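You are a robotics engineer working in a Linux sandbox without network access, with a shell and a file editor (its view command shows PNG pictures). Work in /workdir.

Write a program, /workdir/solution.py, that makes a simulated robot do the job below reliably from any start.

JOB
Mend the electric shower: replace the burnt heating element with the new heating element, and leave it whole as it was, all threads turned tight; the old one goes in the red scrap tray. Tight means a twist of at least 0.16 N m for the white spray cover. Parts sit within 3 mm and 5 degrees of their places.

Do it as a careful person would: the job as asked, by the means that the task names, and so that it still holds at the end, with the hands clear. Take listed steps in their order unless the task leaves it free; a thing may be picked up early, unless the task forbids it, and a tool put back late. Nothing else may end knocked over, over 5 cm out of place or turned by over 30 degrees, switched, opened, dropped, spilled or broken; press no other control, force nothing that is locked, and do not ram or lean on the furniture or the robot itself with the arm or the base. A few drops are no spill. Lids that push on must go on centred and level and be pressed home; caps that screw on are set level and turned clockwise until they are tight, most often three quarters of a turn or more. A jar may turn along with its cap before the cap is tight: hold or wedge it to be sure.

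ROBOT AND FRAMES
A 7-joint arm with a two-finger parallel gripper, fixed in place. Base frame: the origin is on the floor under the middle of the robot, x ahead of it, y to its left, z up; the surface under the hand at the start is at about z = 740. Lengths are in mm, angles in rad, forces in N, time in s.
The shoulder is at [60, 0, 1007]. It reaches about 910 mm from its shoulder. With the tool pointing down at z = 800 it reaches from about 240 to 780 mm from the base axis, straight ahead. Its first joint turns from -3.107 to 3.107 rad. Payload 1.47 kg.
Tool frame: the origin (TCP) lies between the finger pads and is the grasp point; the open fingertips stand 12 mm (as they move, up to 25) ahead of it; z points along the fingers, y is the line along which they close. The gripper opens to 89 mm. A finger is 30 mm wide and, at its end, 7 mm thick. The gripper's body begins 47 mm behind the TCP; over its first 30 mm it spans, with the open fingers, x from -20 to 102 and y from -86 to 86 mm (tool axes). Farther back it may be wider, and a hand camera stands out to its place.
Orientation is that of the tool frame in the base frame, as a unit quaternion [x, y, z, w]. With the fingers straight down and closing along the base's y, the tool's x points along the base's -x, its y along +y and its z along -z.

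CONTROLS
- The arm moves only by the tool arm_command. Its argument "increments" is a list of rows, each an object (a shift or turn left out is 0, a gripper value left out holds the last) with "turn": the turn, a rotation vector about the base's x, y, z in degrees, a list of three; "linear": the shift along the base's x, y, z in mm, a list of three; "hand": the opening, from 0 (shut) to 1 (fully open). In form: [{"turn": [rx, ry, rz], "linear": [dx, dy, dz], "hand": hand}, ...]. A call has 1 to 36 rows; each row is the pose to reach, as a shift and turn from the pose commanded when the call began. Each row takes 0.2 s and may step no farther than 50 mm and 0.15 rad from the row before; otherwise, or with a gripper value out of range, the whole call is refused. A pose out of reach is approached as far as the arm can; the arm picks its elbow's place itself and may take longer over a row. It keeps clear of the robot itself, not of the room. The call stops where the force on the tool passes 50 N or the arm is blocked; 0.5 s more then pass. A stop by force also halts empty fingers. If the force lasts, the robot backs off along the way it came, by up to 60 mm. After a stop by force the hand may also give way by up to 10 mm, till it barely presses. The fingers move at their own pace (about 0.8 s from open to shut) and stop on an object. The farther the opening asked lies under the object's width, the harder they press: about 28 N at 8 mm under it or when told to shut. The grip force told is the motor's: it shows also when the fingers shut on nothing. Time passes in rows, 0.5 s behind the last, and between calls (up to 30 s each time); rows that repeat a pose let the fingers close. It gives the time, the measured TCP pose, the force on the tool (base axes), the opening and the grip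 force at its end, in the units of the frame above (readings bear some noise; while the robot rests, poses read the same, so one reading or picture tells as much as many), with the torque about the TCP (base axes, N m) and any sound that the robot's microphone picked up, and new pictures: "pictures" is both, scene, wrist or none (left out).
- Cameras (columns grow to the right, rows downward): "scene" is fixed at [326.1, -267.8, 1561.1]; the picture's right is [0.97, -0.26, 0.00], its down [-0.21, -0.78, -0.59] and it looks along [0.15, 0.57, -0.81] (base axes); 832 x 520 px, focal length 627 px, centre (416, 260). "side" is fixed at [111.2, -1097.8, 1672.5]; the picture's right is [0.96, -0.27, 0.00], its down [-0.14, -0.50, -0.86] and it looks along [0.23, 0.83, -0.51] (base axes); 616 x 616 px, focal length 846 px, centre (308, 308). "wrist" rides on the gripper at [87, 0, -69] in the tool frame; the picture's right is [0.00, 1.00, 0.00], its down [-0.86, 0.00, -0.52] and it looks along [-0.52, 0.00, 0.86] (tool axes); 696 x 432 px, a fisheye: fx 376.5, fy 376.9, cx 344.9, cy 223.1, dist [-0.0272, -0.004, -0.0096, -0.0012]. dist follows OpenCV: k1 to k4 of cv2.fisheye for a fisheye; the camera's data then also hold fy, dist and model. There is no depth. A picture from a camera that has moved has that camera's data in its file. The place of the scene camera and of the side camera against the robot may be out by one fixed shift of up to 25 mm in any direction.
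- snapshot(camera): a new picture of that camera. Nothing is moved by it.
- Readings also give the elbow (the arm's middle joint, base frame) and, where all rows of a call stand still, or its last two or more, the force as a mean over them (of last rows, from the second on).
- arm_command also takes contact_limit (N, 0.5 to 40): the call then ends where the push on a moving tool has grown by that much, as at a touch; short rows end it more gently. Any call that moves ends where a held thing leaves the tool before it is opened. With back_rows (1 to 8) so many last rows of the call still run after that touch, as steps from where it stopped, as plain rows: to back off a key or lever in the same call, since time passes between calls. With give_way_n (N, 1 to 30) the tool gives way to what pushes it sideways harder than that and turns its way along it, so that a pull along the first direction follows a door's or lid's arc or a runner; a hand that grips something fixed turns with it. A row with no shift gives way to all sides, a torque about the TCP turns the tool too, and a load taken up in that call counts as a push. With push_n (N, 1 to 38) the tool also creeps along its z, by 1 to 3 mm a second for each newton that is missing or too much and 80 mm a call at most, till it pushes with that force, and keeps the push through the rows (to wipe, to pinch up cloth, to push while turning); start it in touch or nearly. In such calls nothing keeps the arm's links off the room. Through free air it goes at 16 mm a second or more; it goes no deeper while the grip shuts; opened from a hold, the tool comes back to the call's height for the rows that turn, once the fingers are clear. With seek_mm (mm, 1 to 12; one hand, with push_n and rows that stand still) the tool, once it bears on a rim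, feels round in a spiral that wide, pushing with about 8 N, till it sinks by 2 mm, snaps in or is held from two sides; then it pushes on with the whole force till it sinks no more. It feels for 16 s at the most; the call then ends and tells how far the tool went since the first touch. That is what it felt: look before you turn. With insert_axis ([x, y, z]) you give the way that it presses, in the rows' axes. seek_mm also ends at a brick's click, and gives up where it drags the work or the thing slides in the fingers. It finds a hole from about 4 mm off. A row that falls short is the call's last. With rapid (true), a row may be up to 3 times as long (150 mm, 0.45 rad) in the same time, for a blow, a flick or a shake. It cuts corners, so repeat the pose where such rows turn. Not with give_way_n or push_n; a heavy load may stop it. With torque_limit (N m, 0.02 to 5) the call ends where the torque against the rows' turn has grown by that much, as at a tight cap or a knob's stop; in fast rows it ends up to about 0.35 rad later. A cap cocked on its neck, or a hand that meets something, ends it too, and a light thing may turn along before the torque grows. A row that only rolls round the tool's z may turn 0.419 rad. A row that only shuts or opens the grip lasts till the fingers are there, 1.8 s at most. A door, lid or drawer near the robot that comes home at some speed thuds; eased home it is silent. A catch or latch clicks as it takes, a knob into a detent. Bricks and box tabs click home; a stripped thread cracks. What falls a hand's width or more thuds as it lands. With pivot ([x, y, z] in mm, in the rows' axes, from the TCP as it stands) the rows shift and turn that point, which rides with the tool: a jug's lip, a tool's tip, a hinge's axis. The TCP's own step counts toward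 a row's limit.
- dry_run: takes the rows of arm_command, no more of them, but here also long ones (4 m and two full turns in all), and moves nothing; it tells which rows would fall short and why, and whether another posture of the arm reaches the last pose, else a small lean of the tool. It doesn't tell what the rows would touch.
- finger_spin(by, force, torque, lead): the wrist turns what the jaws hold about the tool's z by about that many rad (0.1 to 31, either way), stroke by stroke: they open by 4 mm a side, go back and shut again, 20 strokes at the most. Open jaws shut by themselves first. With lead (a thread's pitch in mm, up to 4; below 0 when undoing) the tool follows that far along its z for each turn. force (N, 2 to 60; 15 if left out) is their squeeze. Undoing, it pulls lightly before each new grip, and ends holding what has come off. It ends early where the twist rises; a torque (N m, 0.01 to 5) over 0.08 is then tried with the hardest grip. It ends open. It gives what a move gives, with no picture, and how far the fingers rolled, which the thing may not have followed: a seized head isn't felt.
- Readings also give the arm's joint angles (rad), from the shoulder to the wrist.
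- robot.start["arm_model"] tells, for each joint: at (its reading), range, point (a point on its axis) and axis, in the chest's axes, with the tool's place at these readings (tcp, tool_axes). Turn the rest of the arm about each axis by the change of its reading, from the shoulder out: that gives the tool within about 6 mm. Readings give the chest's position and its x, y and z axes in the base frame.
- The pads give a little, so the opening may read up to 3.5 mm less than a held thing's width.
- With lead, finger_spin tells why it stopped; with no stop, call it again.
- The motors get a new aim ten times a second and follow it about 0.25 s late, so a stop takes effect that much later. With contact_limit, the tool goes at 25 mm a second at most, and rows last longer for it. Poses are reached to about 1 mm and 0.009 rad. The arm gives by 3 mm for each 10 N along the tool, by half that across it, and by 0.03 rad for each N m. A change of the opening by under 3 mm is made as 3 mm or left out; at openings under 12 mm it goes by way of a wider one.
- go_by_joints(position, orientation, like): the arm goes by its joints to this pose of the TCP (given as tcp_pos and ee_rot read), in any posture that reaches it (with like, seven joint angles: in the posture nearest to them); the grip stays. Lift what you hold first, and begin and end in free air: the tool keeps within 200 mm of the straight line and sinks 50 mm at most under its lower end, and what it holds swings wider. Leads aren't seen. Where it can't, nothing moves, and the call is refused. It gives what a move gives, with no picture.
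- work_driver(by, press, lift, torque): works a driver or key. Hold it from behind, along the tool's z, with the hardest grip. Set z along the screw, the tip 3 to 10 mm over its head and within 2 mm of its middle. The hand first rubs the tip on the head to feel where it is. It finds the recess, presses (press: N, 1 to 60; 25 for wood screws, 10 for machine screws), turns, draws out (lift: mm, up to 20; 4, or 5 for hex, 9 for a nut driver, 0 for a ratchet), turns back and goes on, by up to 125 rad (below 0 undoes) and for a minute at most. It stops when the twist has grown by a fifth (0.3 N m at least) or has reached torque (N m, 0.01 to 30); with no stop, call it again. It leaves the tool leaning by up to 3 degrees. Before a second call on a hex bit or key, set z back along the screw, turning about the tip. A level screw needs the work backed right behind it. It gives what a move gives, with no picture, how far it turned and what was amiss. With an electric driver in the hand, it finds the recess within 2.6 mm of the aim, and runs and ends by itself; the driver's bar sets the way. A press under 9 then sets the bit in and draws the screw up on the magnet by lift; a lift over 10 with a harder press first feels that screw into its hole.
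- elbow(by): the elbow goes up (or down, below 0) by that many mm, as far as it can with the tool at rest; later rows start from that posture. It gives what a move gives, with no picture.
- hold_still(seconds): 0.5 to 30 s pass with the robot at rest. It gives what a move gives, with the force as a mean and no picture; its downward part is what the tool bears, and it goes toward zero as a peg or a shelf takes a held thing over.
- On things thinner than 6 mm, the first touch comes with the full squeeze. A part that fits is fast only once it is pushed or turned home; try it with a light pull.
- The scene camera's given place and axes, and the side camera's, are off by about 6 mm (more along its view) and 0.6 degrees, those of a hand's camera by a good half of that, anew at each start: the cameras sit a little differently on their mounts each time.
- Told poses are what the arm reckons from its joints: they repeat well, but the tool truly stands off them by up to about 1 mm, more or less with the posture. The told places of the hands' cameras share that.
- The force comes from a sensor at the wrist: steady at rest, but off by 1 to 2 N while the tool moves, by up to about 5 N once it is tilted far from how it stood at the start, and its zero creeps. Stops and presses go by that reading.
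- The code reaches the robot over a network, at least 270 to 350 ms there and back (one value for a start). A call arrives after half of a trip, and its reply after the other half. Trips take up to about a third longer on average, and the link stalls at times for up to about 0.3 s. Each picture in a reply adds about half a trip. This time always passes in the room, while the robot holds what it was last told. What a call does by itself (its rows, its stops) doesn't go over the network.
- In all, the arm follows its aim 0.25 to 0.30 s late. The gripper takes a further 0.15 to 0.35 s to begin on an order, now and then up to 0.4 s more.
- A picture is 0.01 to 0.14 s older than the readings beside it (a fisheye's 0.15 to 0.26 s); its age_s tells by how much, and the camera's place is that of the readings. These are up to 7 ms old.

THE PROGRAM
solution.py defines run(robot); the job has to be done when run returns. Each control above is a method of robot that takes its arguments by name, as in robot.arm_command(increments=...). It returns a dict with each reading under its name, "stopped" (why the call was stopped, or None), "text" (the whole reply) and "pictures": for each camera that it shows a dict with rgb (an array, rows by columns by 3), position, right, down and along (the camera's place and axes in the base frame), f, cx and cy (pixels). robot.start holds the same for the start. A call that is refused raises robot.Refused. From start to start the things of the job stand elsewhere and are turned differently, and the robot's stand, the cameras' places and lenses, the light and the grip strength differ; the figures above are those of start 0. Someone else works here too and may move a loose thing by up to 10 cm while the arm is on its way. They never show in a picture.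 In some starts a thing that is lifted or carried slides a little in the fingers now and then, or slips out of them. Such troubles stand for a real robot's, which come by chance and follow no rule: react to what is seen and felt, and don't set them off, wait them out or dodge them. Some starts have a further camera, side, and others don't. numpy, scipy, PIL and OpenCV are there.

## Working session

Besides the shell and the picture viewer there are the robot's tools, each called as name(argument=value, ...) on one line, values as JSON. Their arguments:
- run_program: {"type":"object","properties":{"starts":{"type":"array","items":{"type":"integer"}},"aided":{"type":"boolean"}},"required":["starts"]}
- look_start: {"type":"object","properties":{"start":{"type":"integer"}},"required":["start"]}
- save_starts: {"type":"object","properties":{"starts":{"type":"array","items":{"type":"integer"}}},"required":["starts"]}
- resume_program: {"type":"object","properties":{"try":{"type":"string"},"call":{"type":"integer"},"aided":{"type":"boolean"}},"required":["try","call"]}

Start 0 reads:
t: 0.0
tcp_pos: [370.4, 385.0, 1101.3]
ee_rot: [0.001, 1.0, -0.001, 0.0]
force: [0.0, 0.0, 0.0]
wrist_torque: [0.0, 0.0, 0.0]
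opening: 88.8
grasp_force: 0.1
joint angles: [0.888, 0.066, 0.005, 1.578, 0.0, 1.499, -2.248]
elbow: [104.8, 56.1, 1296.1]
chest position: [-0.0, -0.0, 1007.1]
chest axes: [[1.0, -0.0002, 0.0], [0.0002, 1.0, 0.0], [0.0, 0.0, 1.0]]
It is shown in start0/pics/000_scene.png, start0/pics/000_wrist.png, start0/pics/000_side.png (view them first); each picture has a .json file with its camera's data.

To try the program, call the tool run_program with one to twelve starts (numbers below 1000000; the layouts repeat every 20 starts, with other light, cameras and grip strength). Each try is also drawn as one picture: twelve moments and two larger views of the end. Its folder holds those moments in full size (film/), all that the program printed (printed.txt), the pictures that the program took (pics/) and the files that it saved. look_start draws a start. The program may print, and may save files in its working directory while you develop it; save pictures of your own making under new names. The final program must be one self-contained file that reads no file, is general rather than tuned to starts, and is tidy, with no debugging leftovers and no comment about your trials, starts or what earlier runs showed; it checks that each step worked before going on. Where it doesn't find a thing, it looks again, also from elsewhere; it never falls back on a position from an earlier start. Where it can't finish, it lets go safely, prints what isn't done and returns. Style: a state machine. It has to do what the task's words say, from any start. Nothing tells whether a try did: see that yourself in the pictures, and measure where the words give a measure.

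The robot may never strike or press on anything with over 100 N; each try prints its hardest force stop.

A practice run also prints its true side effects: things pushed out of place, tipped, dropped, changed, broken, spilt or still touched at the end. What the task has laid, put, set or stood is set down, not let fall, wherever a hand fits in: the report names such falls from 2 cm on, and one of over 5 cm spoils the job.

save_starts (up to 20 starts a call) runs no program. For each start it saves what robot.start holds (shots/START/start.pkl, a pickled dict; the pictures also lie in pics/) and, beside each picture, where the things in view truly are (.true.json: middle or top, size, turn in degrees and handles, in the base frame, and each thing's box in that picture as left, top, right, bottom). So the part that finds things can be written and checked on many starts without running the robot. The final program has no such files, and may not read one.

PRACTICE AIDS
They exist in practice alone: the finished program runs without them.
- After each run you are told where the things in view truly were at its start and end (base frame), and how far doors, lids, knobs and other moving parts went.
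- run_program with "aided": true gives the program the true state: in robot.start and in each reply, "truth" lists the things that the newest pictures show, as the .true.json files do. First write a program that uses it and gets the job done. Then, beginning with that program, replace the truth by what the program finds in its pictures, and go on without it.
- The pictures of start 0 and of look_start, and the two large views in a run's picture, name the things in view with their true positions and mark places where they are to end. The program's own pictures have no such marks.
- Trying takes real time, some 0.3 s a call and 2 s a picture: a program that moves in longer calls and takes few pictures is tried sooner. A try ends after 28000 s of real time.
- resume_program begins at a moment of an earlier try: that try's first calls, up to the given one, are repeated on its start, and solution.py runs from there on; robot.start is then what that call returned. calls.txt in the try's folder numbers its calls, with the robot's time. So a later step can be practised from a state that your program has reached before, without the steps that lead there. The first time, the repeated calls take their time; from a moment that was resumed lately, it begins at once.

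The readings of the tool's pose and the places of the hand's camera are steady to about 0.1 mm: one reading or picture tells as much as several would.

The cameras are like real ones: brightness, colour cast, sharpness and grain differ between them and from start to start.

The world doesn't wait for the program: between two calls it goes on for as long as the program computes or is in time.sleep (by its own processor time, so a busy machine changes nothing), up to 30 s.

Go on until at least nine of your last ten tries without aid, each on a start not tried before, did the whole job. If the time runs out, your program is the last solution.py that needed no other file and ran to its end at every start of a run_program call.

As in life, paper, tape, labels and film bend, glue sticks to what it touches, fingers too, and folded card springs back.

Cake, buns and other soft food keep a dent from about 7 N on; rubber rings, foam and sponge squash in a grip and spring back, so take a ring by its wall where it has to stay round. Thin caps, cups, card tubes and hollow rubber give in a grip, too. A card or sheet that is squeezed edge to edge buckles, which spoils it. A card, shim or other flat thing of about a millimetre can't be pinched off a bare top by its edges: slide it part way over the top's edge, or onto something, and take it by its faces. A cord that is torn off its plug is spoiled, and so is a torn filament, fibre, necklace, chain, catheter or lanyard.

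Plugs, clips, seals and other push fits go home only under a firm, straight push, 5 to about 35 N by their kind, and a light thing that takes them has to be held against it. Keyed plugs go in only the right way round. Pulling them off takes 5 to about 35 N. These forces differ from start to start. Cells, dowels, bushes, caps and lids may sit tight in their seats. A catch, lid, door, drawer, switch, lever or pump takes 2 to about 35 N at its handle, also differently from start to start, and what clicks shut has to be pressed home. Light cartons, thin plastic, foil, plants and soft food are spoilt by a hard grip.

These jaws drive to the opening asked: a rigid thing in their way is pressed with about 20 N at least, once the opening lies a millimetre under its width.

```bash
cd /workdir; ls -laR . | head -50; cat start0/pics/*.json; nproc; free -g; python3 --version
```

```text
.:
total 16
drwxr-xr-x  4 agent agent 4096 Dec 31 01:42 .
drwxr-xr-x 22 root  root  4096 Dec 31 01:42 ..
drwxr-xr-x  2 agent agent 4096 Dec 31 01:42 pics
drwxr-xr-x  3 agent agent 4096 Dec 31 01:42 start0

./pics:
total 8
drwxr-xr-x 2 agent agent 4096 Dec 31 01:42 .
drwxr-xr-x 4 agent agent 4096 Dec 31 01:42 ..

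./start0:
total 12
drwxr-xr-x 3 agent agent 4096 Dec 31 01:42 .
drwxr-xr-x 4 agent agent 4096 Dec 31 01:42 ..
drwxr-xr-x 2 agent agent 4096 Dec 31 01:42 pics

./start0/pics:
total 1324
drwxr-xr-x 2 agent agent   4096 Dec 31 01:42 .
drwxr-xr-x 3 agent agent   4096 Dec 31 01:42 ..
-rw-r--r-- 1 agent agent    196 Jan  1  1970 000_scene.json
-rw-r--r-- 1 agent agent 504454 Jan  1  1970 000_scene.png
-rw-r--r-- 1 agent agent    197 Jan  1  1970 000_side.json
-rw-r--r-- 1 agent agent 535113 Jan  1  1970 000_side.png
-rw-r--r-- 1 agent agent    272 Jan  1  1970 000_wrist.json
-rw-r--r-- 1 agent agent 288497 Jan  1  1970 000_wrist.png
{"position": [326.1, -267.8, 1561.1], "right": [0.9661, -0.2583, 0.0], "down": [-0.2084, -0.7792, -0.5911], "along": [0.1527, 0.571, -0.8066], "f": 626.9, "cx": 416.0, "cy": 260.0, "age_s": 0.033}{"position": [111.2, -1097.8, 1672.5], "right": [0.9639, -0.2661, 0.0], "down": [-0.1368, -0.4955, -0.8578], "along": [0.2283, 0.8269, -0.514], "f": 846.2, "cx": 308.0, "cy": 308.0, "age_s": 0.041}{"position": [284.2, 385.7, 1170.8], "right": [0.0019, 1.0, -0.002], "down": [0.8573, -0.0006, 0.5149], "along": [0.5149, -0.0027, -0.8573], "f": 376.5, "cx": 344.9, "cy": 223.1, "fy": 376.9, "dist": [-0.0272, -0.004, -0.0096, -0.0012], "model": "fisheye", "age_s": 0.228}2
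               total        used        free      shared  buff/cache   available
Mem:               3           0           3           0           0           3
Swap:              0           0           0
Python 3.13.15
```

View /workdir/start0/pics/000_scene.png

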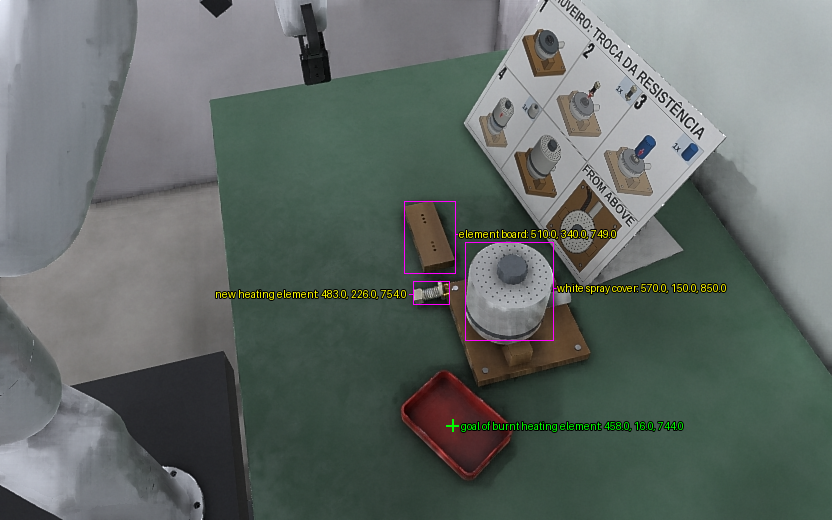

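View /workdir/start0/pics/000_wrist.png

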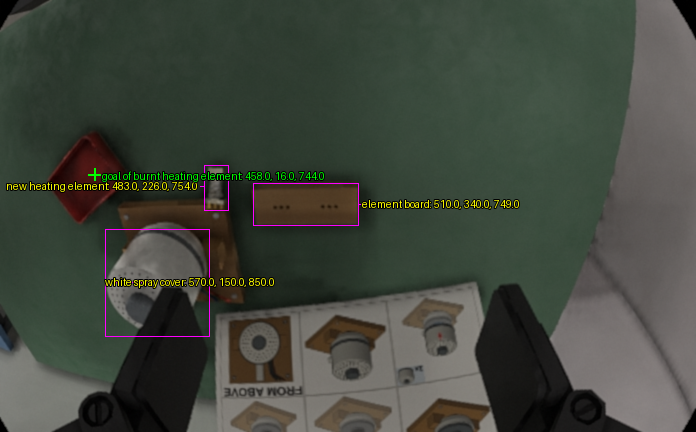

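View /workdir/start0/pics/000_side.png

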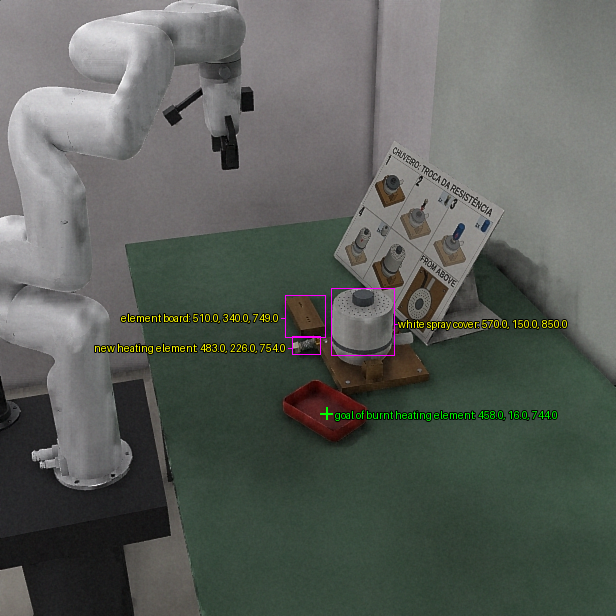

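save_starts(starts=[0,1,2,3,4,5,6,7,8,9,10,11,12,13,14,15,16,17,18,19])

```text
shots/0: start.pkl, pics/000_scene.true.json, pics/000_wrist.true.json, pics/000_side.true.json
shots/1: start.pkl, pics/000_scene.true.json, pics/000_wrist.true.json, pics/000_side.true.json
shots/2: start.pkl, pics/000_scene.true.json, pics/000_wrist.true.json, pics/000_side.true.json
shots/3: start.pkl, pics/000_scene.true.json, pics/000_wrist.true.json, pics/000_side.true.json
shots/4: start.pkl, pics/000_scene.true.json, pics/000_wrist.true.json, pics/000_side.true.json
shots/5: start.pkl, pics/000_scene.true.json, pics/000_wrist.true.json, pics/000_side.true.json
shots/6: start.pkl, pics/000_scene.true.json, pics/000_wrist.true.json, pics/000_side.true.json
shots/7: start.pkl, pics/000_scene.true.json, pics/000_wrist.true.json, pics/000_side.true.json
shots/8: start.pkl, pics/000_scene.true.json, pics/000_wrist.true.json, pics/000_side.true.json
shots/9: start.pkl, pics/000_scene.true.json, pics/000_wrist.true.json, pics/000_side.true.json
shots/10: start.pkl, pics/000_scene.true.json, pics/000_wrist.true.json, pics/000_side.true.json
shots/11: start.pkl, pics/000_scene.true.json, pics/000_wrist.true.json, pics/000_side.true.json
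shots/12: start.pkl, pics/000_scene.true.json, pics/000_wrist.true.json, pics/000_side.true.json
shots/13: start.pkl, pics/000_scene.true.json, pics/000_wrist.true.json, pics/000_side.true.json
shots/14: start.pkl, pics/000_scene.true.json, pics/000_wrist.true.json, pics/000_side.true.json
shots/15: start.pkl, pics/000_scene.true.json, pics/000_wrist.true.json, pics/000_side.true.json
shots/16: start.pkl, pics/000_scene.true.json, pics/000_wrist.true.json, pics/000_side.true.json
shots/17: start.pkl, pics/000_scene.true.json, pics/000_wrist.true.json, pics/000_side.true.json
shots/18: start.pkl, pics/000_scene.true.json, pics/000_wrist.true.json, pics/000_side.true.json
shots/19: start.pkl, pics/000_scene.true.json, pics/000_wrist.true.json, pics/000_side.true.json
```

```bash
cd /workdir; ls shots/0 shots/0/pics; cat shots/0/pics/000_scene.true.json; echo; python3 -c "
import pickle
d=pickle.load(open('shots/0/start.pkl','rb'))
for k,v in d.items():
    if k=='pictures':
        for c,p in v.items(): print(c,{a:(b if a!='rgb' else b.shape) for a,b in p.items()})
    else: print(k,':',v)
"; pip list 2>/dev/null
```

```text
shots/0:
pics
start.pkl

shots/0/pics:
000_scene.json
000_scene.png
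000_scene.true.json
000_side.json
000_side.png
000_side.true.json
000_wrist.json
000_wrist.png
000_wrist.true.json
{"time_s": 0.0, "things": [{"name": "new heating element", "centre": [483.0, 226.0, 754.0], "size": [26.0, 18.0, 54.0], "yaw": -98.0, "tilt": 105, "foot_top_z": [738.0, 770.0], "box": [413, 281, 449, 304]}, {"name": "white spray cover", "centre": [570.0, 150.0, 850.0], "size": [113.0, 113.0, 95.0], "yaw": -90.0, "tilt": 0, "foot_top_z": [802.0, 897.0], "box": [465, 242, 553, 340]}, {"name": "red scrap tray", "top": [458.0, 16.0, 744.0], "size": [124.0, 84.0], "yaw": -60.0}, {"name": "element board", "centre": [510.0, 340.0, 749.0], "size": [130.0, 50.0, 18.0], "yaw": -90.0, "tilt": 0, "foot_top_z": [740.0, 758.0], "box": [404, 201, 455, 273]}]}
stopped : None
text : t: 0.0
tcp_pos: [370.4, 385.0, 1101.3]
ee_rot: [0.001, 1.0, -0.001, 0.0]
force: [0.0, 0.0, 0.0]
wrist_torque: [0.0, 0.0, 0.0]
opening: 88.8
grasp_force: 0.1
joint angles: [0.888, 0.066, 0.005, 1.578, 0.0, 1.499, -2.248]
elbow: [104.8, 56.1, 1296.1]
chest position: [-0.0, -0.0, 1007.1]
chest axes: [[1.0, -0.0002, 0.0], [0.0002, 1.0, 0.0], [0.0, 0.0, 1.0]]
t : 0.0
tcp_pos : [370.4, 385.0, 1101.3]
ee_rot : [0.001, 1.0, -0.001, 0.0]
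force : [0.0, 0.0, 0.0]
wrist_torque : [0.0, 0.0, 0.0]
opening : 88.8
grasp_force : 0.1
joint angles : [0.888, 0.066, 0.005, 1.578, 0.0, 1.499, -2.248]
elbow : [104.8, 56.1, 1296.1]
chest position : [-0.0, -0.0, 1007.1]
chest axes : [[1.0, -0.0002, 0.0], [0.0002, 1.0, 0.0], [0.0, 0.0, 1.0]]
scene {'position': array([ 326.1, -267.8, 1561.1]), 'right': array([ 0.9661, -0.2583,  0.    ]), 'down': array([-0.2084, -0.7792, -0.5911]), 'along': array([ 0.1527,  0.571 , -0.8066]), 'f': 626.9, 'cx': 416.0, 'cy': 260.0, 'age_s': 0.033, 'rgb': (520, 832, 3)}
wrist {'position': array([ 284.2,  385.7, 1170.8]), 'right': array([ 0.0019,  1.    , -0.002 ]), 'down': array([ 8.573e-01, -6.000e-04,  5.149e-01]), 'along': array([ 0.5149, -0.0027, -0.8573]), 'f': 376.5, 'cx': 344.9, 'cy': 223.1, 'fy': 376.9, 'dist': array([-0.0272, -0.004 , -0.0096, -0.0012]), 'model': 'fisheye', 'age_s': 0.228, 'rgb': (432, 696, 3)}
side {'position': array([  111.2, -1097.8,  1672.5]), 'right': array([ 0.9639, -0.2661,  0.    ]), 'down': array([-0.1368, -0.4955, -0.8578]), 'along': array([ 0.2283,  0.8269, -0.514 ]), 'f': 846.2, 'cx': 308.0, 'cy': 308.0, 'age_s': 0.041, 'rgb': (616, 616, 3)}
arm_model : {'at': [0.8882, 0.06545, 0.00436, 1.57848, -0.00035, 1.49889, -2.24746], 'range': [[-3.05433, 3.05433], [-2.02458, 2.05949], [-3.05433, 3.05433], [-0.05236, 3.15905], [-3.05433, 3.05433], [-1.65806, 3.10669], [-3.05433, 3.05433]], 'point': [[60.0, 0.0, 0.0], [60.0, 0.0, 0.0], [72.1, 14.9, 292.4], [105.0, 55.7, 288.9], [322.9, 326.1, 341.2], [322.9, 326.1, 341.2], [370.5, 385.1, 244.1]], 'axis': [[0.0, 0.0, 1.0], [-0.7759, 0.6309, 0.0], [0.0413, 0.0508, 0.9979], [-0.7787, 0.6274, 0.0003], [0.6257, 0.7766, -0.0731], [-0.7787, 0.6274, 0.0], [-0.0008, -0.001, -1.0]], 'slides': [False, False, False, False, False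, False, False], 'tcp': [370.4, 385.0, 94.3], 'tool_axes': [[-1.0, 0.0016, 0.0008], [0.0016, 1.0, -0.001], [-0.0008, -0.001, -1.0]]}
```

```bash
cd /workdir; mkdir -p tmp; python3 -c "
import pickle, numpy as np, cv2
for cam in ['scene','wrist']:
  for g in range(0,20,10):
    ims=[]
    for s in range(g,g+10):
        d=pickle.load(open(f'shots/{s}/start.pkl','rb'))
        im=d['pictures'][cam]['rgb'][:,:,::-1].copy()
        im=cv2.resize(im,(620,388),interpolation=cv2.INTER_AREA)
        cv2.putText(im,str(s),(10,30),0,1,(0,255,255),2)
        ims.append(im)
    ims+= [ims[0]*0]*2
    cv2.imwrite(f'tmp/m_{cam}_{g}.png',np.vstack([np.hstack(ims[i:i+3]) for i in range(0,12,3)]))
for s in range(20):
    d=pickle.load(open(f'shots/{s}/start.pkl','rb'))
    print(s,d['tcp_pos'],d['ee_rot'],{c:(p['rgb'].shape,p['position'],p['f']) for c,p in d['pictures'].items()})
"
```

```text
0 [370.4, 385.0, 1101.3] [0.001, 1.0, -0.001, 0.0] {'scene': ((520, 832, 3), array([ 326.1, -267.8, 1561.1]), 626.9), 'wrist': ((432, 696, 3), array([ 284.2,  385.7, 1170.8]), 376.5), 'side': ((616, 616, 3), array([  111.2, -1097.8,  1672.5]), 846.2)}
1 [212.7, 302.6, 1179.3] [0.0, 1.0, 0.001, 0.001] {'scene': ((520, 832, 3), array([ 149.2,  -76.7, 1552.1]), 714.3), 'wrist': ((432, 696, 3), array([ 126. ,  301.8, 1248.4]), 376.5), 'side': ((616, 616, 3), array([   9.1, 1091.1, 1701.5]), 846.2)}
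2 [433.7, 138.1, 1137.7] [0.0, 1.0, 0.0, 0.0] {'scene': ((520, 832, 3), array([ 402.4, -436.8, 1319.3]), 633.5), 'wrist': ((432, 696, 3), array([ 346.7,  139. , 1207.1]), 376.5), 'side': ((616, 616, 3), array([ 158.9,  712.2, 1516.2]), 555.9)}
3 [390.1, 32.8, 1125.0] [0.0, 1.0, -0.001, 0.0] {'scene': ((520, 832, 3), array([ -64.7, 1083.6, 1756.6]), 714.3), 'wrist': ((432, 696, 3), array([ 304. ,   32.4, 1194.4]), 376.5), 'side': ((616, 616, 3), array([ 314.3, -363. , 1418.3]), 729.6)}
4 [470.8, -194.3, 1078.2] [0.0, 1.0, 0.0, 0.0] {'scene': ((520, 832, 3), array([-205.3, -825.5, 1808.1]), 714.3), 'wrist': ((432, 696, 3), array([ 383.4, -193.8, 1147.6]), 376.5), 'side': ((616, 616, 3), array([ 225. ,  362.4, 1562.1]), 587.4)}
5 [193.7, 316.3, 1137.8] [0.0, 1.0, 0.0, 0.0] {'scene': ((520, 832, 3), array([ 288.7,  908.2, 1590.4]), 713.3), 'wrist': ((432, 696, 3), array([ 107. ,  316.2, 1206.7]), 376.5), 'side': ((616, 616, 3), array([-288.3, 1238. , 2082.7]), 846.2)}
6 [388.9, 47.1, 1165.6] [-0.001, 1.0, -0.004, 0.0] {'scene': ((520, 832, 3), array([ 242. ,  754.5, 1641.8]), 714.3), 'wrist': ((432, 696, 3), array([ 303.1,   47.2, 1235. ]), 376.5), 'side': ((616, 616, 3), array([  43.7, 1165.1, 2237.2]), 846.2)}
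7 [476.2, 240.6, 1159.5] [0.0, 1.0, 0.0, 0.0] {'scene': ((520, 832, 3), array([ 218.2, 1014.9, 1409.1]), 676.5), 'wrist': ((432, 696, 3), array([ 388.5,  240.5, 1228.8]), 376.5), 'side': ((616, 616, 3), array([-438.8, 1237.8, 1886.2]), 846.2)}
8 [361.3, -28.0, 1133.2] [0.001, 1.0, -0.001, -0.001] {'scene': ((520, 832, 3), array([  -3.5,  749.1, 1569.9]), 697.7), 'wrist': ((432, 696, 3), array([ 274.4,  -26.9, 1202.9]), 376.5), 'side': ((616, 616, 3), array([-422. , 1076.8, 2099. ]), 846.2)}
9 [392.3, 36.2, 1124.4] [0.0, 1.0, 0.0, 0.0] {'scene': ((520, 832, 3), array([  57.9,  758. , 1927.6]), 714.3), 'wrist': ((432, 696, 3), array([ 305.9,   35.6, 1193.7]), 376.5), 'side': ((616, 616, 3), array([ 575.7,  684.5, 1645.7]), 602.9)}
10 [365.1, 140.7, 1126.0] [0.001, 1.0, -0.001, -0.001] {'scene': ((520, 832, 3), array([-239.3, 1150.4, 1692.5]), 714.3), 'wrist': ((432, 696, 3), array([ 279. ,  141.5, 1195.3]), 376.5), 'side': ((616, 616, 3), array([ -61.4,  -19.7, 1474.6]), 846.2)}
11 [352.3, -67.2, 1177.3] [0.0, 1.0, 0.001, 0.0] {'scene': ((520, 832, 3), array([  39.5, -321.7, 1428.2]), 714.3), 'wrist': ((432, 696, 3), array([ 265.1,  -68. , 1246.5]), 376.5), 'side': ((616, 616, 3), array([  69.3,  554.2, 1648.9]), 556.6)}
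12 [390.3, 29.3, 1095.7] [0.0, 1.0, -0.001, -0.001] {'scene': ((520, 832, 3), array([ 237.1,  752.2, 1588.6]), 714.3), 'wrist': ((432, 696, 3), array([ 303.7,   28.7, 1165.1]), 376.5), 'side': ((616, 616, 3), array([-239.2,  900.9, 2212.5]), 846.2)}
13 [309.4, 301.1, 1168.7] [0.0, 1.0, 0.0, 0.0] {'scene': ((520, 832, 3), array([ 250.1, -188. , 1528.7]), 685.6), 'wrist': ((432, 696, 3), array([ 221.7,  301.5, 1237.9]), 376.5), 'side': ((616, 616, 3), array([  14.2,  718.6, 1531. ]), 572.5)}
14 [440.0, 204.6, 1119.5] [0.0, 1.0, 0.0, 0.0] {'scene': ((520, 832, 3), array([-174.2, 1034.8, 1679.3]), 714.3), 'wrist': ((432, 696, 3), array([ 353. ,  205.4, 1188.8]), 376.5), 'side': ((616, 616, 3), array([ 182.6, -524.8, 1575.4]), 846.2)}
15 [242.2, 353.5, 1138.9] [0.0, 1.0, 0.0, 0.0] {'scene': ((520, 832, 3), array([ 243.6, -274.9, 1475.9]), 667.0), 'wrist': ((432, 696, 3), array([ 156.2,  353.8, 1208.3]), 376.5), 'side': ((616, 616, 3), array([ 257. ,  950.8, 1545.6]), 582.4)}
16 [445.0, -32.2, 1084.8] [0.0, 1.0, 0.0, 0.001] {'scene': ((520, 832, 3), array([ 168.7,  907.4, 1564.6]), 714.3), 'wrist': ((432, 696, 3), array([ 358.6,  -31.5, 1154.3]), 376.5), 'side': ((616, 616, 3), array([ -97.1, -387.8, 1804.1]), 846.2)}
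17 [365.3, 140.0, 1115.3] [0.001, 1.0, 0.0, -0.001] {'scene': ((520, 832, 3), array([  59.1,  806.2, 1589.3]), 714.3), 'wrist': ((432, 696, 3), array([ 278.8,  139.3, 1184.6]), 376.5), 'side': ((616, 616, 3), array([-490.5, 1365.5, 1813.9]), 846.2)}
18 [402.6, -81.3, 1085.5] [0.001, 1.0, 0.001, 0.0] {'scene': ((520, 832, 3), array([  72. ,  730.8, 1527.4]), 714.3), 'wrist': ((432, 696, 3), array([ 316.2,  -82. , 1155.1]), 376.5), 'side': ((616, 616, 3), array([-256.7, 1158. , 2048.9]), 846.2)}
19 [350.7, -110.1, 1157.6] [0.0, 1.0, 0.0, -0.001] {'scene': ((520, 832, 3), array([ 317.2, -507. , 1369.9]), 693.6), 'wrist': ((432, 696, 3), array([ 264. , -109.6, 1227.1]), 376.5), 'side': ((616, 616, 3), array([ -81.4,  602.4, 1538.6]), 723.4)}
```

View /workdir/tmp/m_scene_0.png

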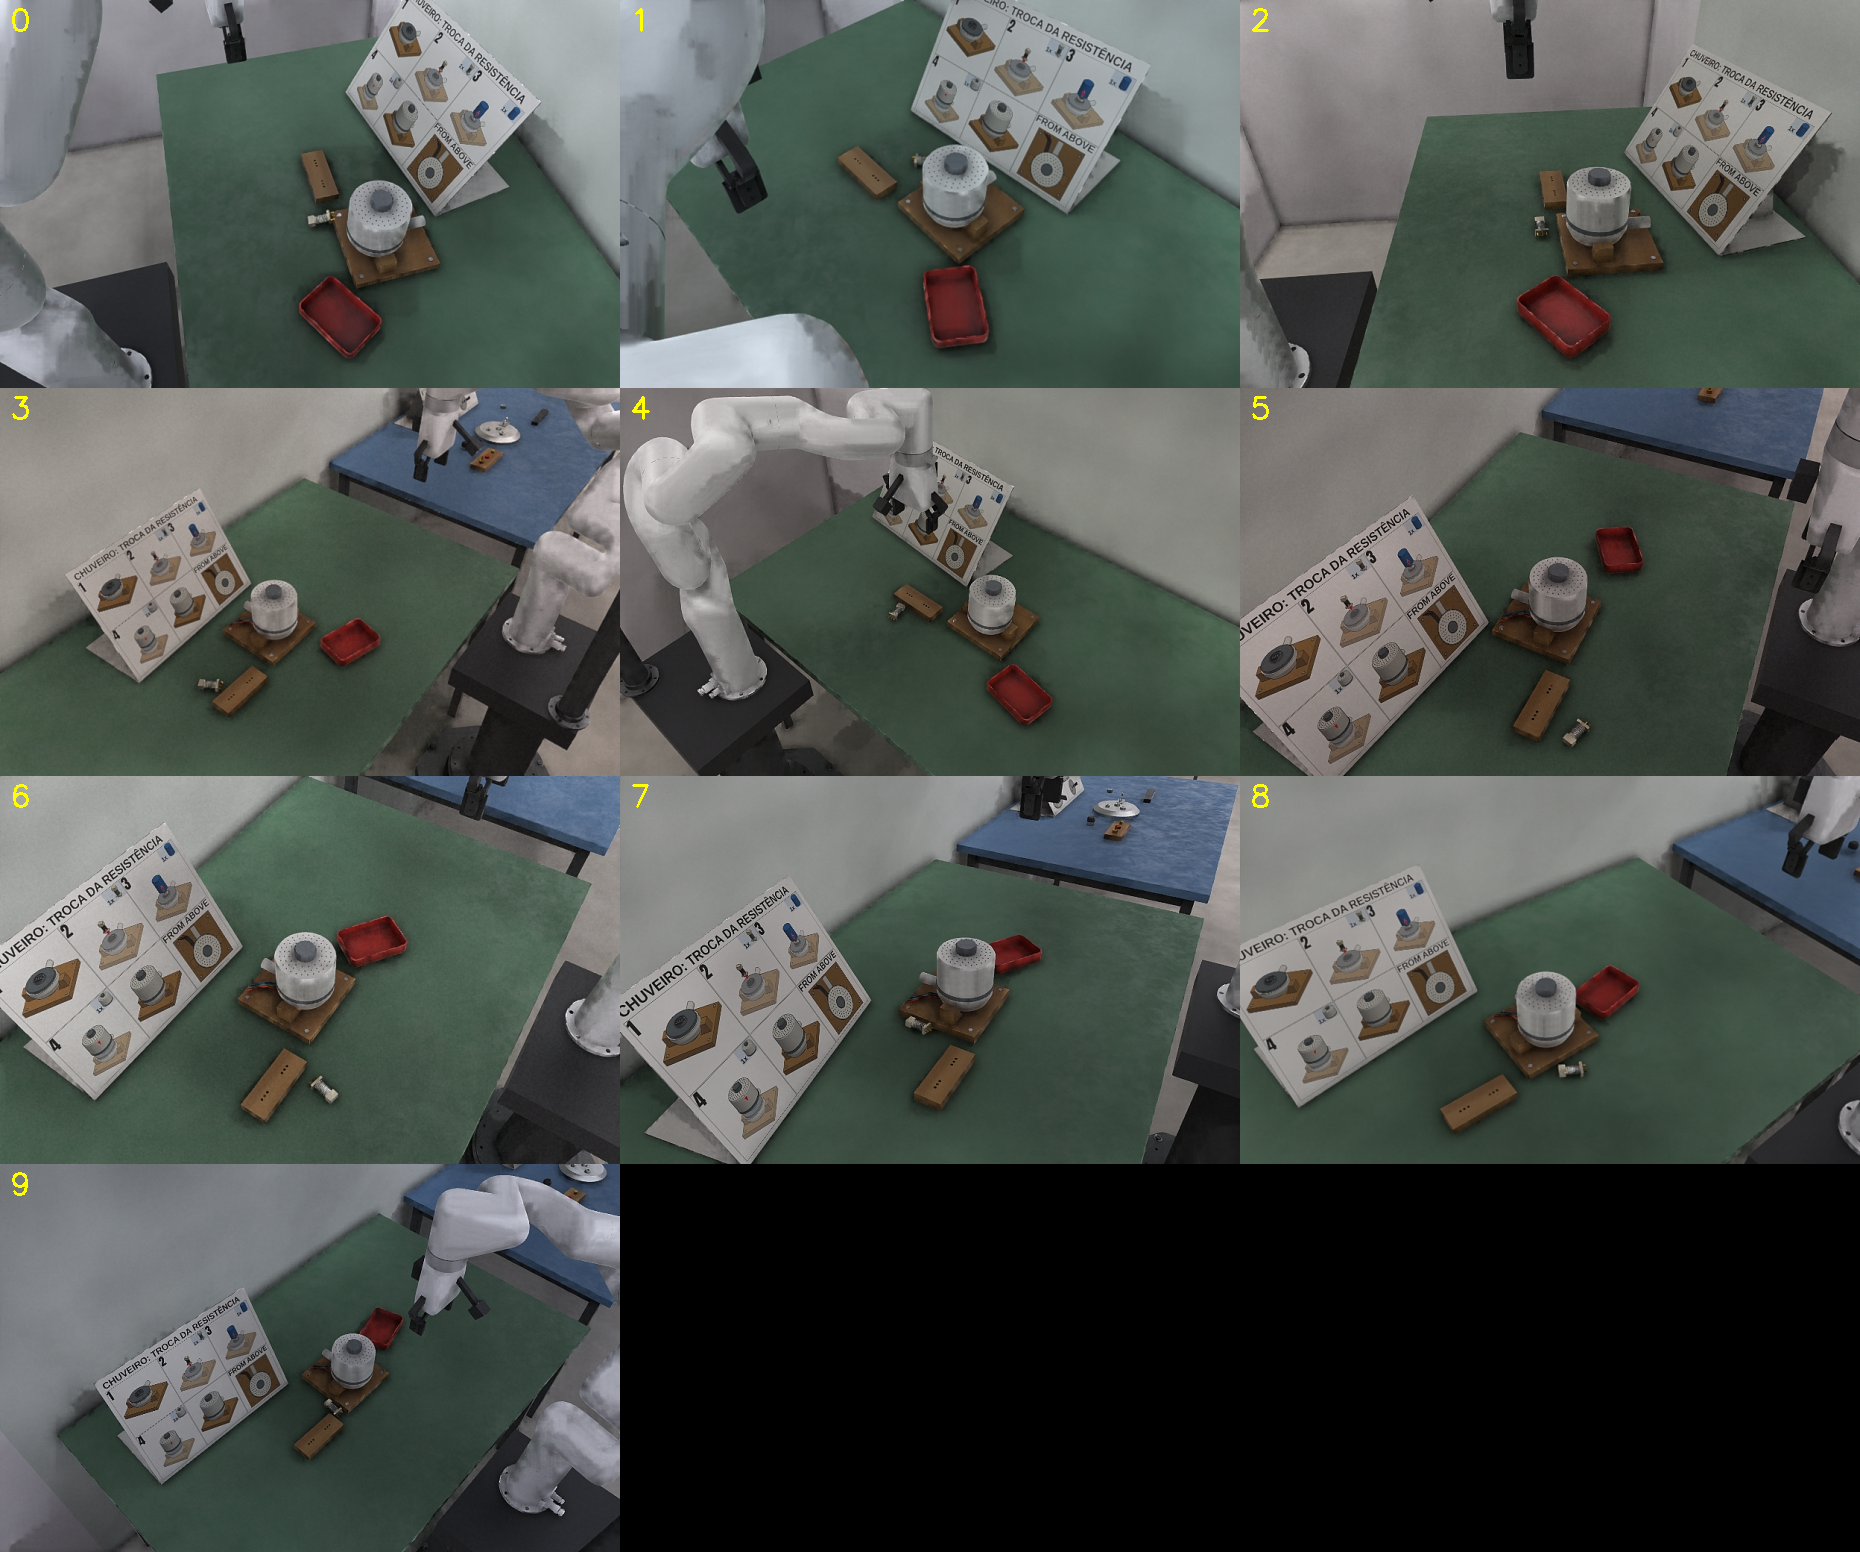

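View /workdir/tmp/m_scene_10.png

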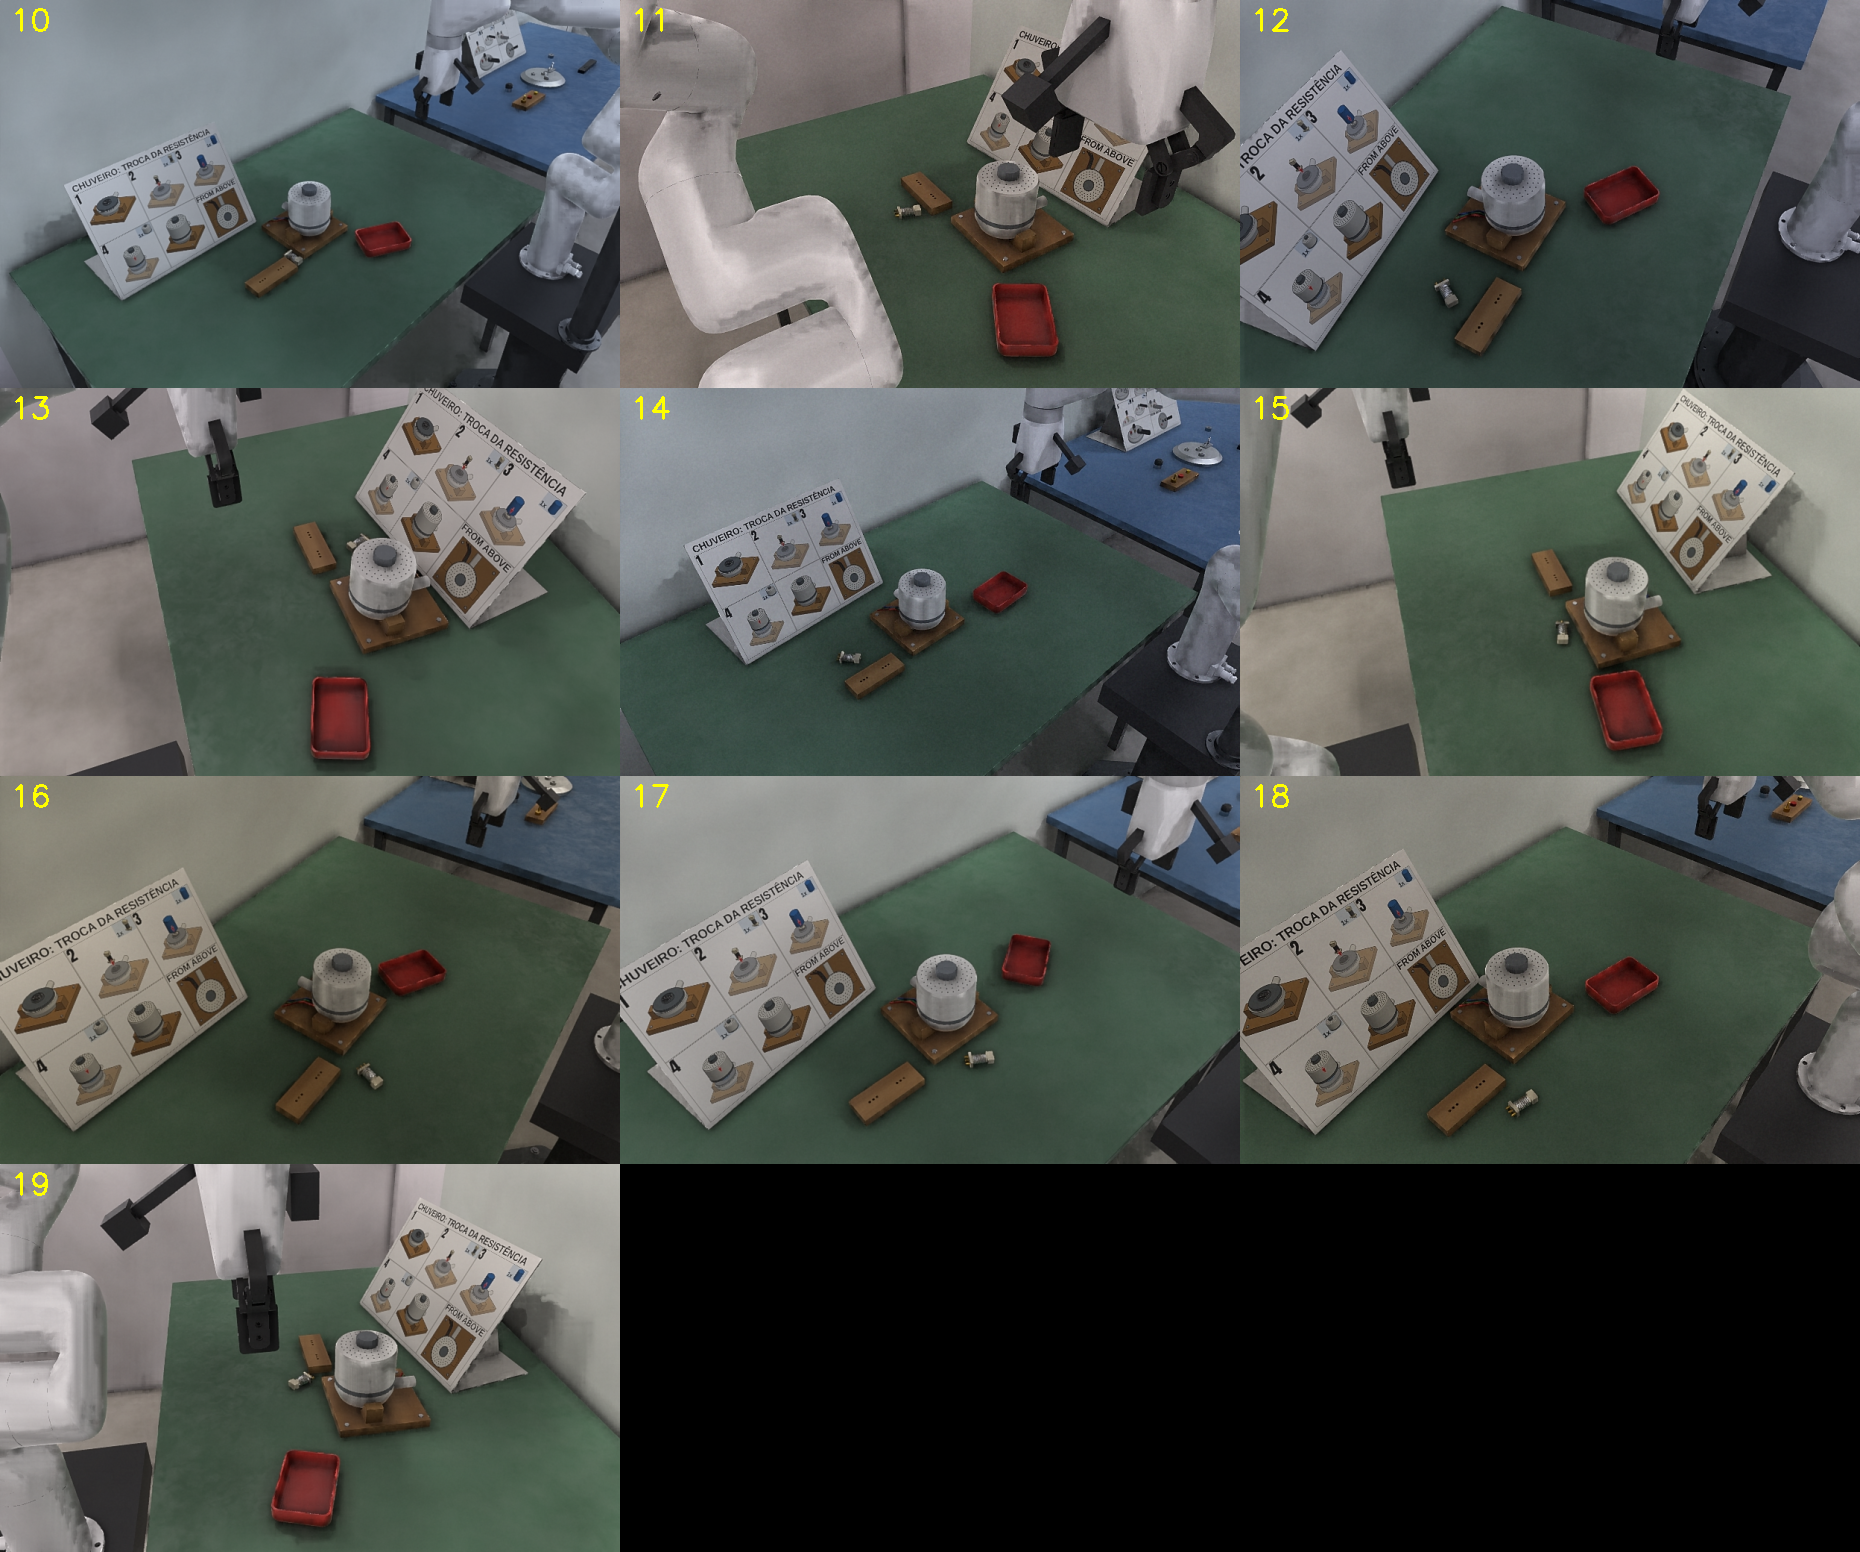

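```bash
cd /workdir; python3 -c "
import json
for s in range(20):
    T={}
    for c in ['scene','wrist','side']:
        for t in json.load(open(f'shots/{s}/pics/000_{c}.true.json'))['things']:
            T[t['name']]=t
    print(s)
    for n,t in sorted(T.items()): print('   ',n,t.get('centre',t.get('top')),t['size'],t['yaw'],t.get('tilt'),t.get('foot_top_z'))
"; python3 -c "
import numpy,scipy,cv2,PIL; print(numpy.__version__,scipy.__version__,cv2.__version__,PIL.__version__)
try:
  import matplotlib; print('mpl')
except Exception as e: print(e)
"
```

```text
0
    element board [510.0, 340.0, 749.0] [130.0, 50.0, 18.0] -90.0 0 [740.0, 758.0]
    new heating element [483.0, 226.0, 754.0] [26.0, 18.0, 54.0] -98.0 105 [738.0, 770.0]
    red scrap tray [458.0, 16.0, 744.0] [124.0, 84.0] -60.0 None None
    white spray cover [570.0, 150.0, 850.0] [113.0, 113.0, 95.0] -90.0 0 [802.0, 897.0]
1
    new heating element [618.0, 488.0, 749.0] [26.0, 18.0, 54.0] 41.0 90 [740.0, 758.0]
    red scrap tray [441.0, 206.0, 744.0] [124.0, 84.0] -123.0 None None
    white spray cover [570.0, 350.0, 850.0] [113.0, 113.0, 95.0] -90.0 0 [802.0, 897.0]
2
    new heating element [470.0, 303.0, 749.0] [26.0, 18.0, 54.0] -178.0 90 [740.0, 758.0]
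    red scrap tray [484.0, 68.0, 754.0] [130.0, 90.0, 28.0] -55.0 0 [740.0, 768.0]
    white spray cover [570.0, 250.0, 850.0] [113.0, 113.0, 95.0] -90.0 0 [802.0, 897.0]
3
    new heating element [578.0, 621.0, 749.0] [26.0, 18.0, 54.0] 125.0 90 [740.0, 758.0]
    red scrap tray [397.0, 313.0, 744.0] [124.0, 84.0] -105.0 None None
    white spray cover [570.0, 400.0, 850.0] [113.0, 113.0, 95.0] -90.0 0 [802.0, 897.0]
4
    element board [510.0, -160.0, 749.0] [130.0, 50.0, 18.0] -90.0 0 [740.0, 758.0]
    leaflet [763.0, -21.0, 873.0] [420.0, 193.0, 265.0] -96.0 0 [740.0, 1005.0]
    new heating element [449.0, -140.0, 749.0] [26.0, 18.0, 54.0] 102.0 90 [740.0, 758.0]
    red scrap tray [448.0, -526.0, 744.0] [124.0, 84.0] -101.0 None None
    white spray cover [570.0, -350.0, 850.0] [113.0, 113.0, 95.0] -90.0 0 [802.0, 897.0]
5
    new heating element [432.0, 463.0, 749.0] [26.0, 18.0, 54.0] 164.0 90 [740.0, 758.0]
    red scrap tray [531.0, -6.0, 744.0] [124.0, 84.0] -58.0 None None
    white spray cover [570.0, 250.0, 850.0] [113.0, 113.0, 95.0] -90.0 0 [802.0, 897.0]
6
    new heating element [434.0, 400.0, 749.0] [26.0, 18.0, 54.0] -102.0 90 [740.0, 758.0]
    red scrap tray [527.0, 59.0, 754.0] [130.0, 90.0, 28.0] -125.0 0 [740.0, 768.0]
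    white spray cover [570.0, 250.0, 850.0] [113.0, 113.0, 95.0] -90.0 0 [802.0, 897.0]
7
    new heating element [618.0, 399.0, 749.0] [26.0, 18.0, 54.0] 88.0 90 [738.0, 760.0]
    red scrap tray [559.0, 86.0, 754.0] [130.0, 90.0, 28.0] -123.0 0 [740.0, 768.0]
    white spray cover [570.0, 300.0, 850.0] [113.0, 113.0, 95.0] -90.0 0 [802.0, 897.0]
8
    new heating element [472.0, 357.0, 749.0] [26.0, 18.0, 54.0] 151.0 90 [740.0, 758.0]
    red scrap tray [593.0, 170.0, 744.0] [124.0, 84.0] -79.0 None None
    white spray cover [570.0, 350.0, 850.0] [113.0, 113.0, 95.0] -90.0 0 [802.0, 897.0]
9
    element board [510.0, 240.0, 749.0] [130.0, 50.0, 18.0] -90.0 0 [740.0, 758.0]
    new heating element [541.0, 152.0, 749.0] [26.0, 18.0, 54.0] 85.0 90 [738.0, 760.0]
    red scrap tray [626.0, -150.0, 744.0] [124.0, 84.0] -75.0 None None
    white spray cover [570.0, 50.0, 850.0] [113.0, 113.0, 95.0] -90.0 0 [802.0, 897.0]
10
    new heating element [525.0, 455.0, 749.0] [26.0, 18.0, 54.0] -87.0 90 [740.0, 758.0]
    red scrap tray [402.0, 239.0, 754.0] [130.0, 90.0, 28.0] -116.0 0 [740.0, 768.0]
    white spray cover [570.0, 350.0, 850.0] [113.0, 113.0, 95.0] -90.0 0 [802.0, 897.0]
11
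    new heating element [444.0, 453.0, 749.0] [26.0, 18.0, 54.0] 71.0 90 [740.0, 758.0]
    red scrap tray [461.0, 107.0, 744.0] [124.0, 84.0] -122.0 None None
    white spray cover [570.0, 300.0, 850.0] [113.0, 113.0, 95.0] -90.0 0 [802.0, 897.0]
12
    new heating element [599.0, 438.0, 749.0] [26.0, 18.0, 54.0] -119.0 90 [740.0, 758.0]
    red scrap tray [417.0, 95.0, 754.0] [130.0, 90.0, 28.0] -122.0 0 [740.0, 768.0]
    white spray cover [570.0, 250.0, 850.0] [113.0, 113.0, 95.0] -90.0 0 [802.0, 897.0]
13
    new heating element [604.0, 521.0, 749.0] [26.0, 18.0, 54.0] -71.0 90 [740.0, 758.0]
    red scrap tray [419.0, 161.0, 744.0] [124.0, 84.0] -111.0 None None
    white spray cover [570.0, 350.0, 850.0] [113.0, 113.0, 95.0] -90.0 0 [802.0, 897.0]
14
    new heating element [594.0, 604.0, 749.0] [26.0, 18.0, 54.0] -46.0 90 [740.0, 758.0]
    red scrap tray [521.0, 170.0, 754.0] [130.0, 90.0, 28.0] -87.0 0 [740.0, 768.0]
    white spray cover [570.0, 400.0, 850.0] [113.0, 113.0, 95.0] -90.0 0 [802.0, 897.0]
15
    new heating element [473.0, 317.0, 749.0] [26.0, 18.0, 54.0] -19.0 90 [740.0, 758.0]
    red scrap tray [509.0, 115.0, 744.0] [124.0, 84.0] -99.0 None None
    white spray cover [570.0, 300.0, 850.0] [113.0, 113.0, 95.0] -90.0 0 [802.0, 897.0]
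16
    new heating element [437.0, 349.0, 749.0] [26.0, 18.0, 54.0] -108.0 90 [740.0, 758.0]
    red scrap tray [505.0, 56.0, 754.0] [130.0, 90.0, 28.0] -119.0 0 [740.0, 768.0]
    white spray cover [570.0, 250.0, 850.0] [113.0, 113.0, 95.0] -90.0 0 [802.0, 897.0]
17
    new heating element [457.0, 364.0, 749.0] [26.0, 18.0, 54.0] -32.0 90 [740.0, 758.0]
    red scrap tray [580.0, 101.0, 754.0] [130.0, 90.0, 28.0] -57.0 0 [740.0, 768.0]
    white spray cover [570.0, 350.0, 850.0] [113.0, 113.0, 95.0] -90.0 0 [802.0, 897.0]
18
    new heating element [435.0, 387.0, 749.0] [26.0, 18.0, 54.0] -11.0 90 [740.0, 758.0]
    red scrap tray [471.0, 55.0, 754.0] [130.0, 90.0, 28.0] -100.0 0 [740.0, 768.0]
    white spray cover [570.0, 250.0, 850.0] [113.0, 113.0, 95.0] -90.0 0 [802.0, 897.0]
19
    new heating element [464.0, 341.0, 749.0] [26.0, 18.0, 54.0] -61.0 90 [740.0, 758.0]
    red scrap tray [425.0, 50.0, 754.0] [130.0, 90.0, 28.0] -110.0 0 [740.0, 768.0]
    white spray cover [570.0, 250.0, 850.0] [113.0, 113.0, 95.0] -90.0 0 [802.0, 897.0]
2.3.5 1.16.1 4.12.0 12.3.0
No module named 'matplotlib'
```

```bash
cd /workdir; python3 -c "
import pickle, numpy as np, cv2
d=pickle.load(open('shots/1/start.pkl','rb'))
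im=d['pictures']['scene']['rgb'][:,:,::-1]
cv2.imwrite('tmp/a.png',cv2.resize(im[0:380,280:740],None,fx=3.2,fy=3.2,interpolation=cv2.INTER_CUBIC))
"
```

```text
(no output)
```

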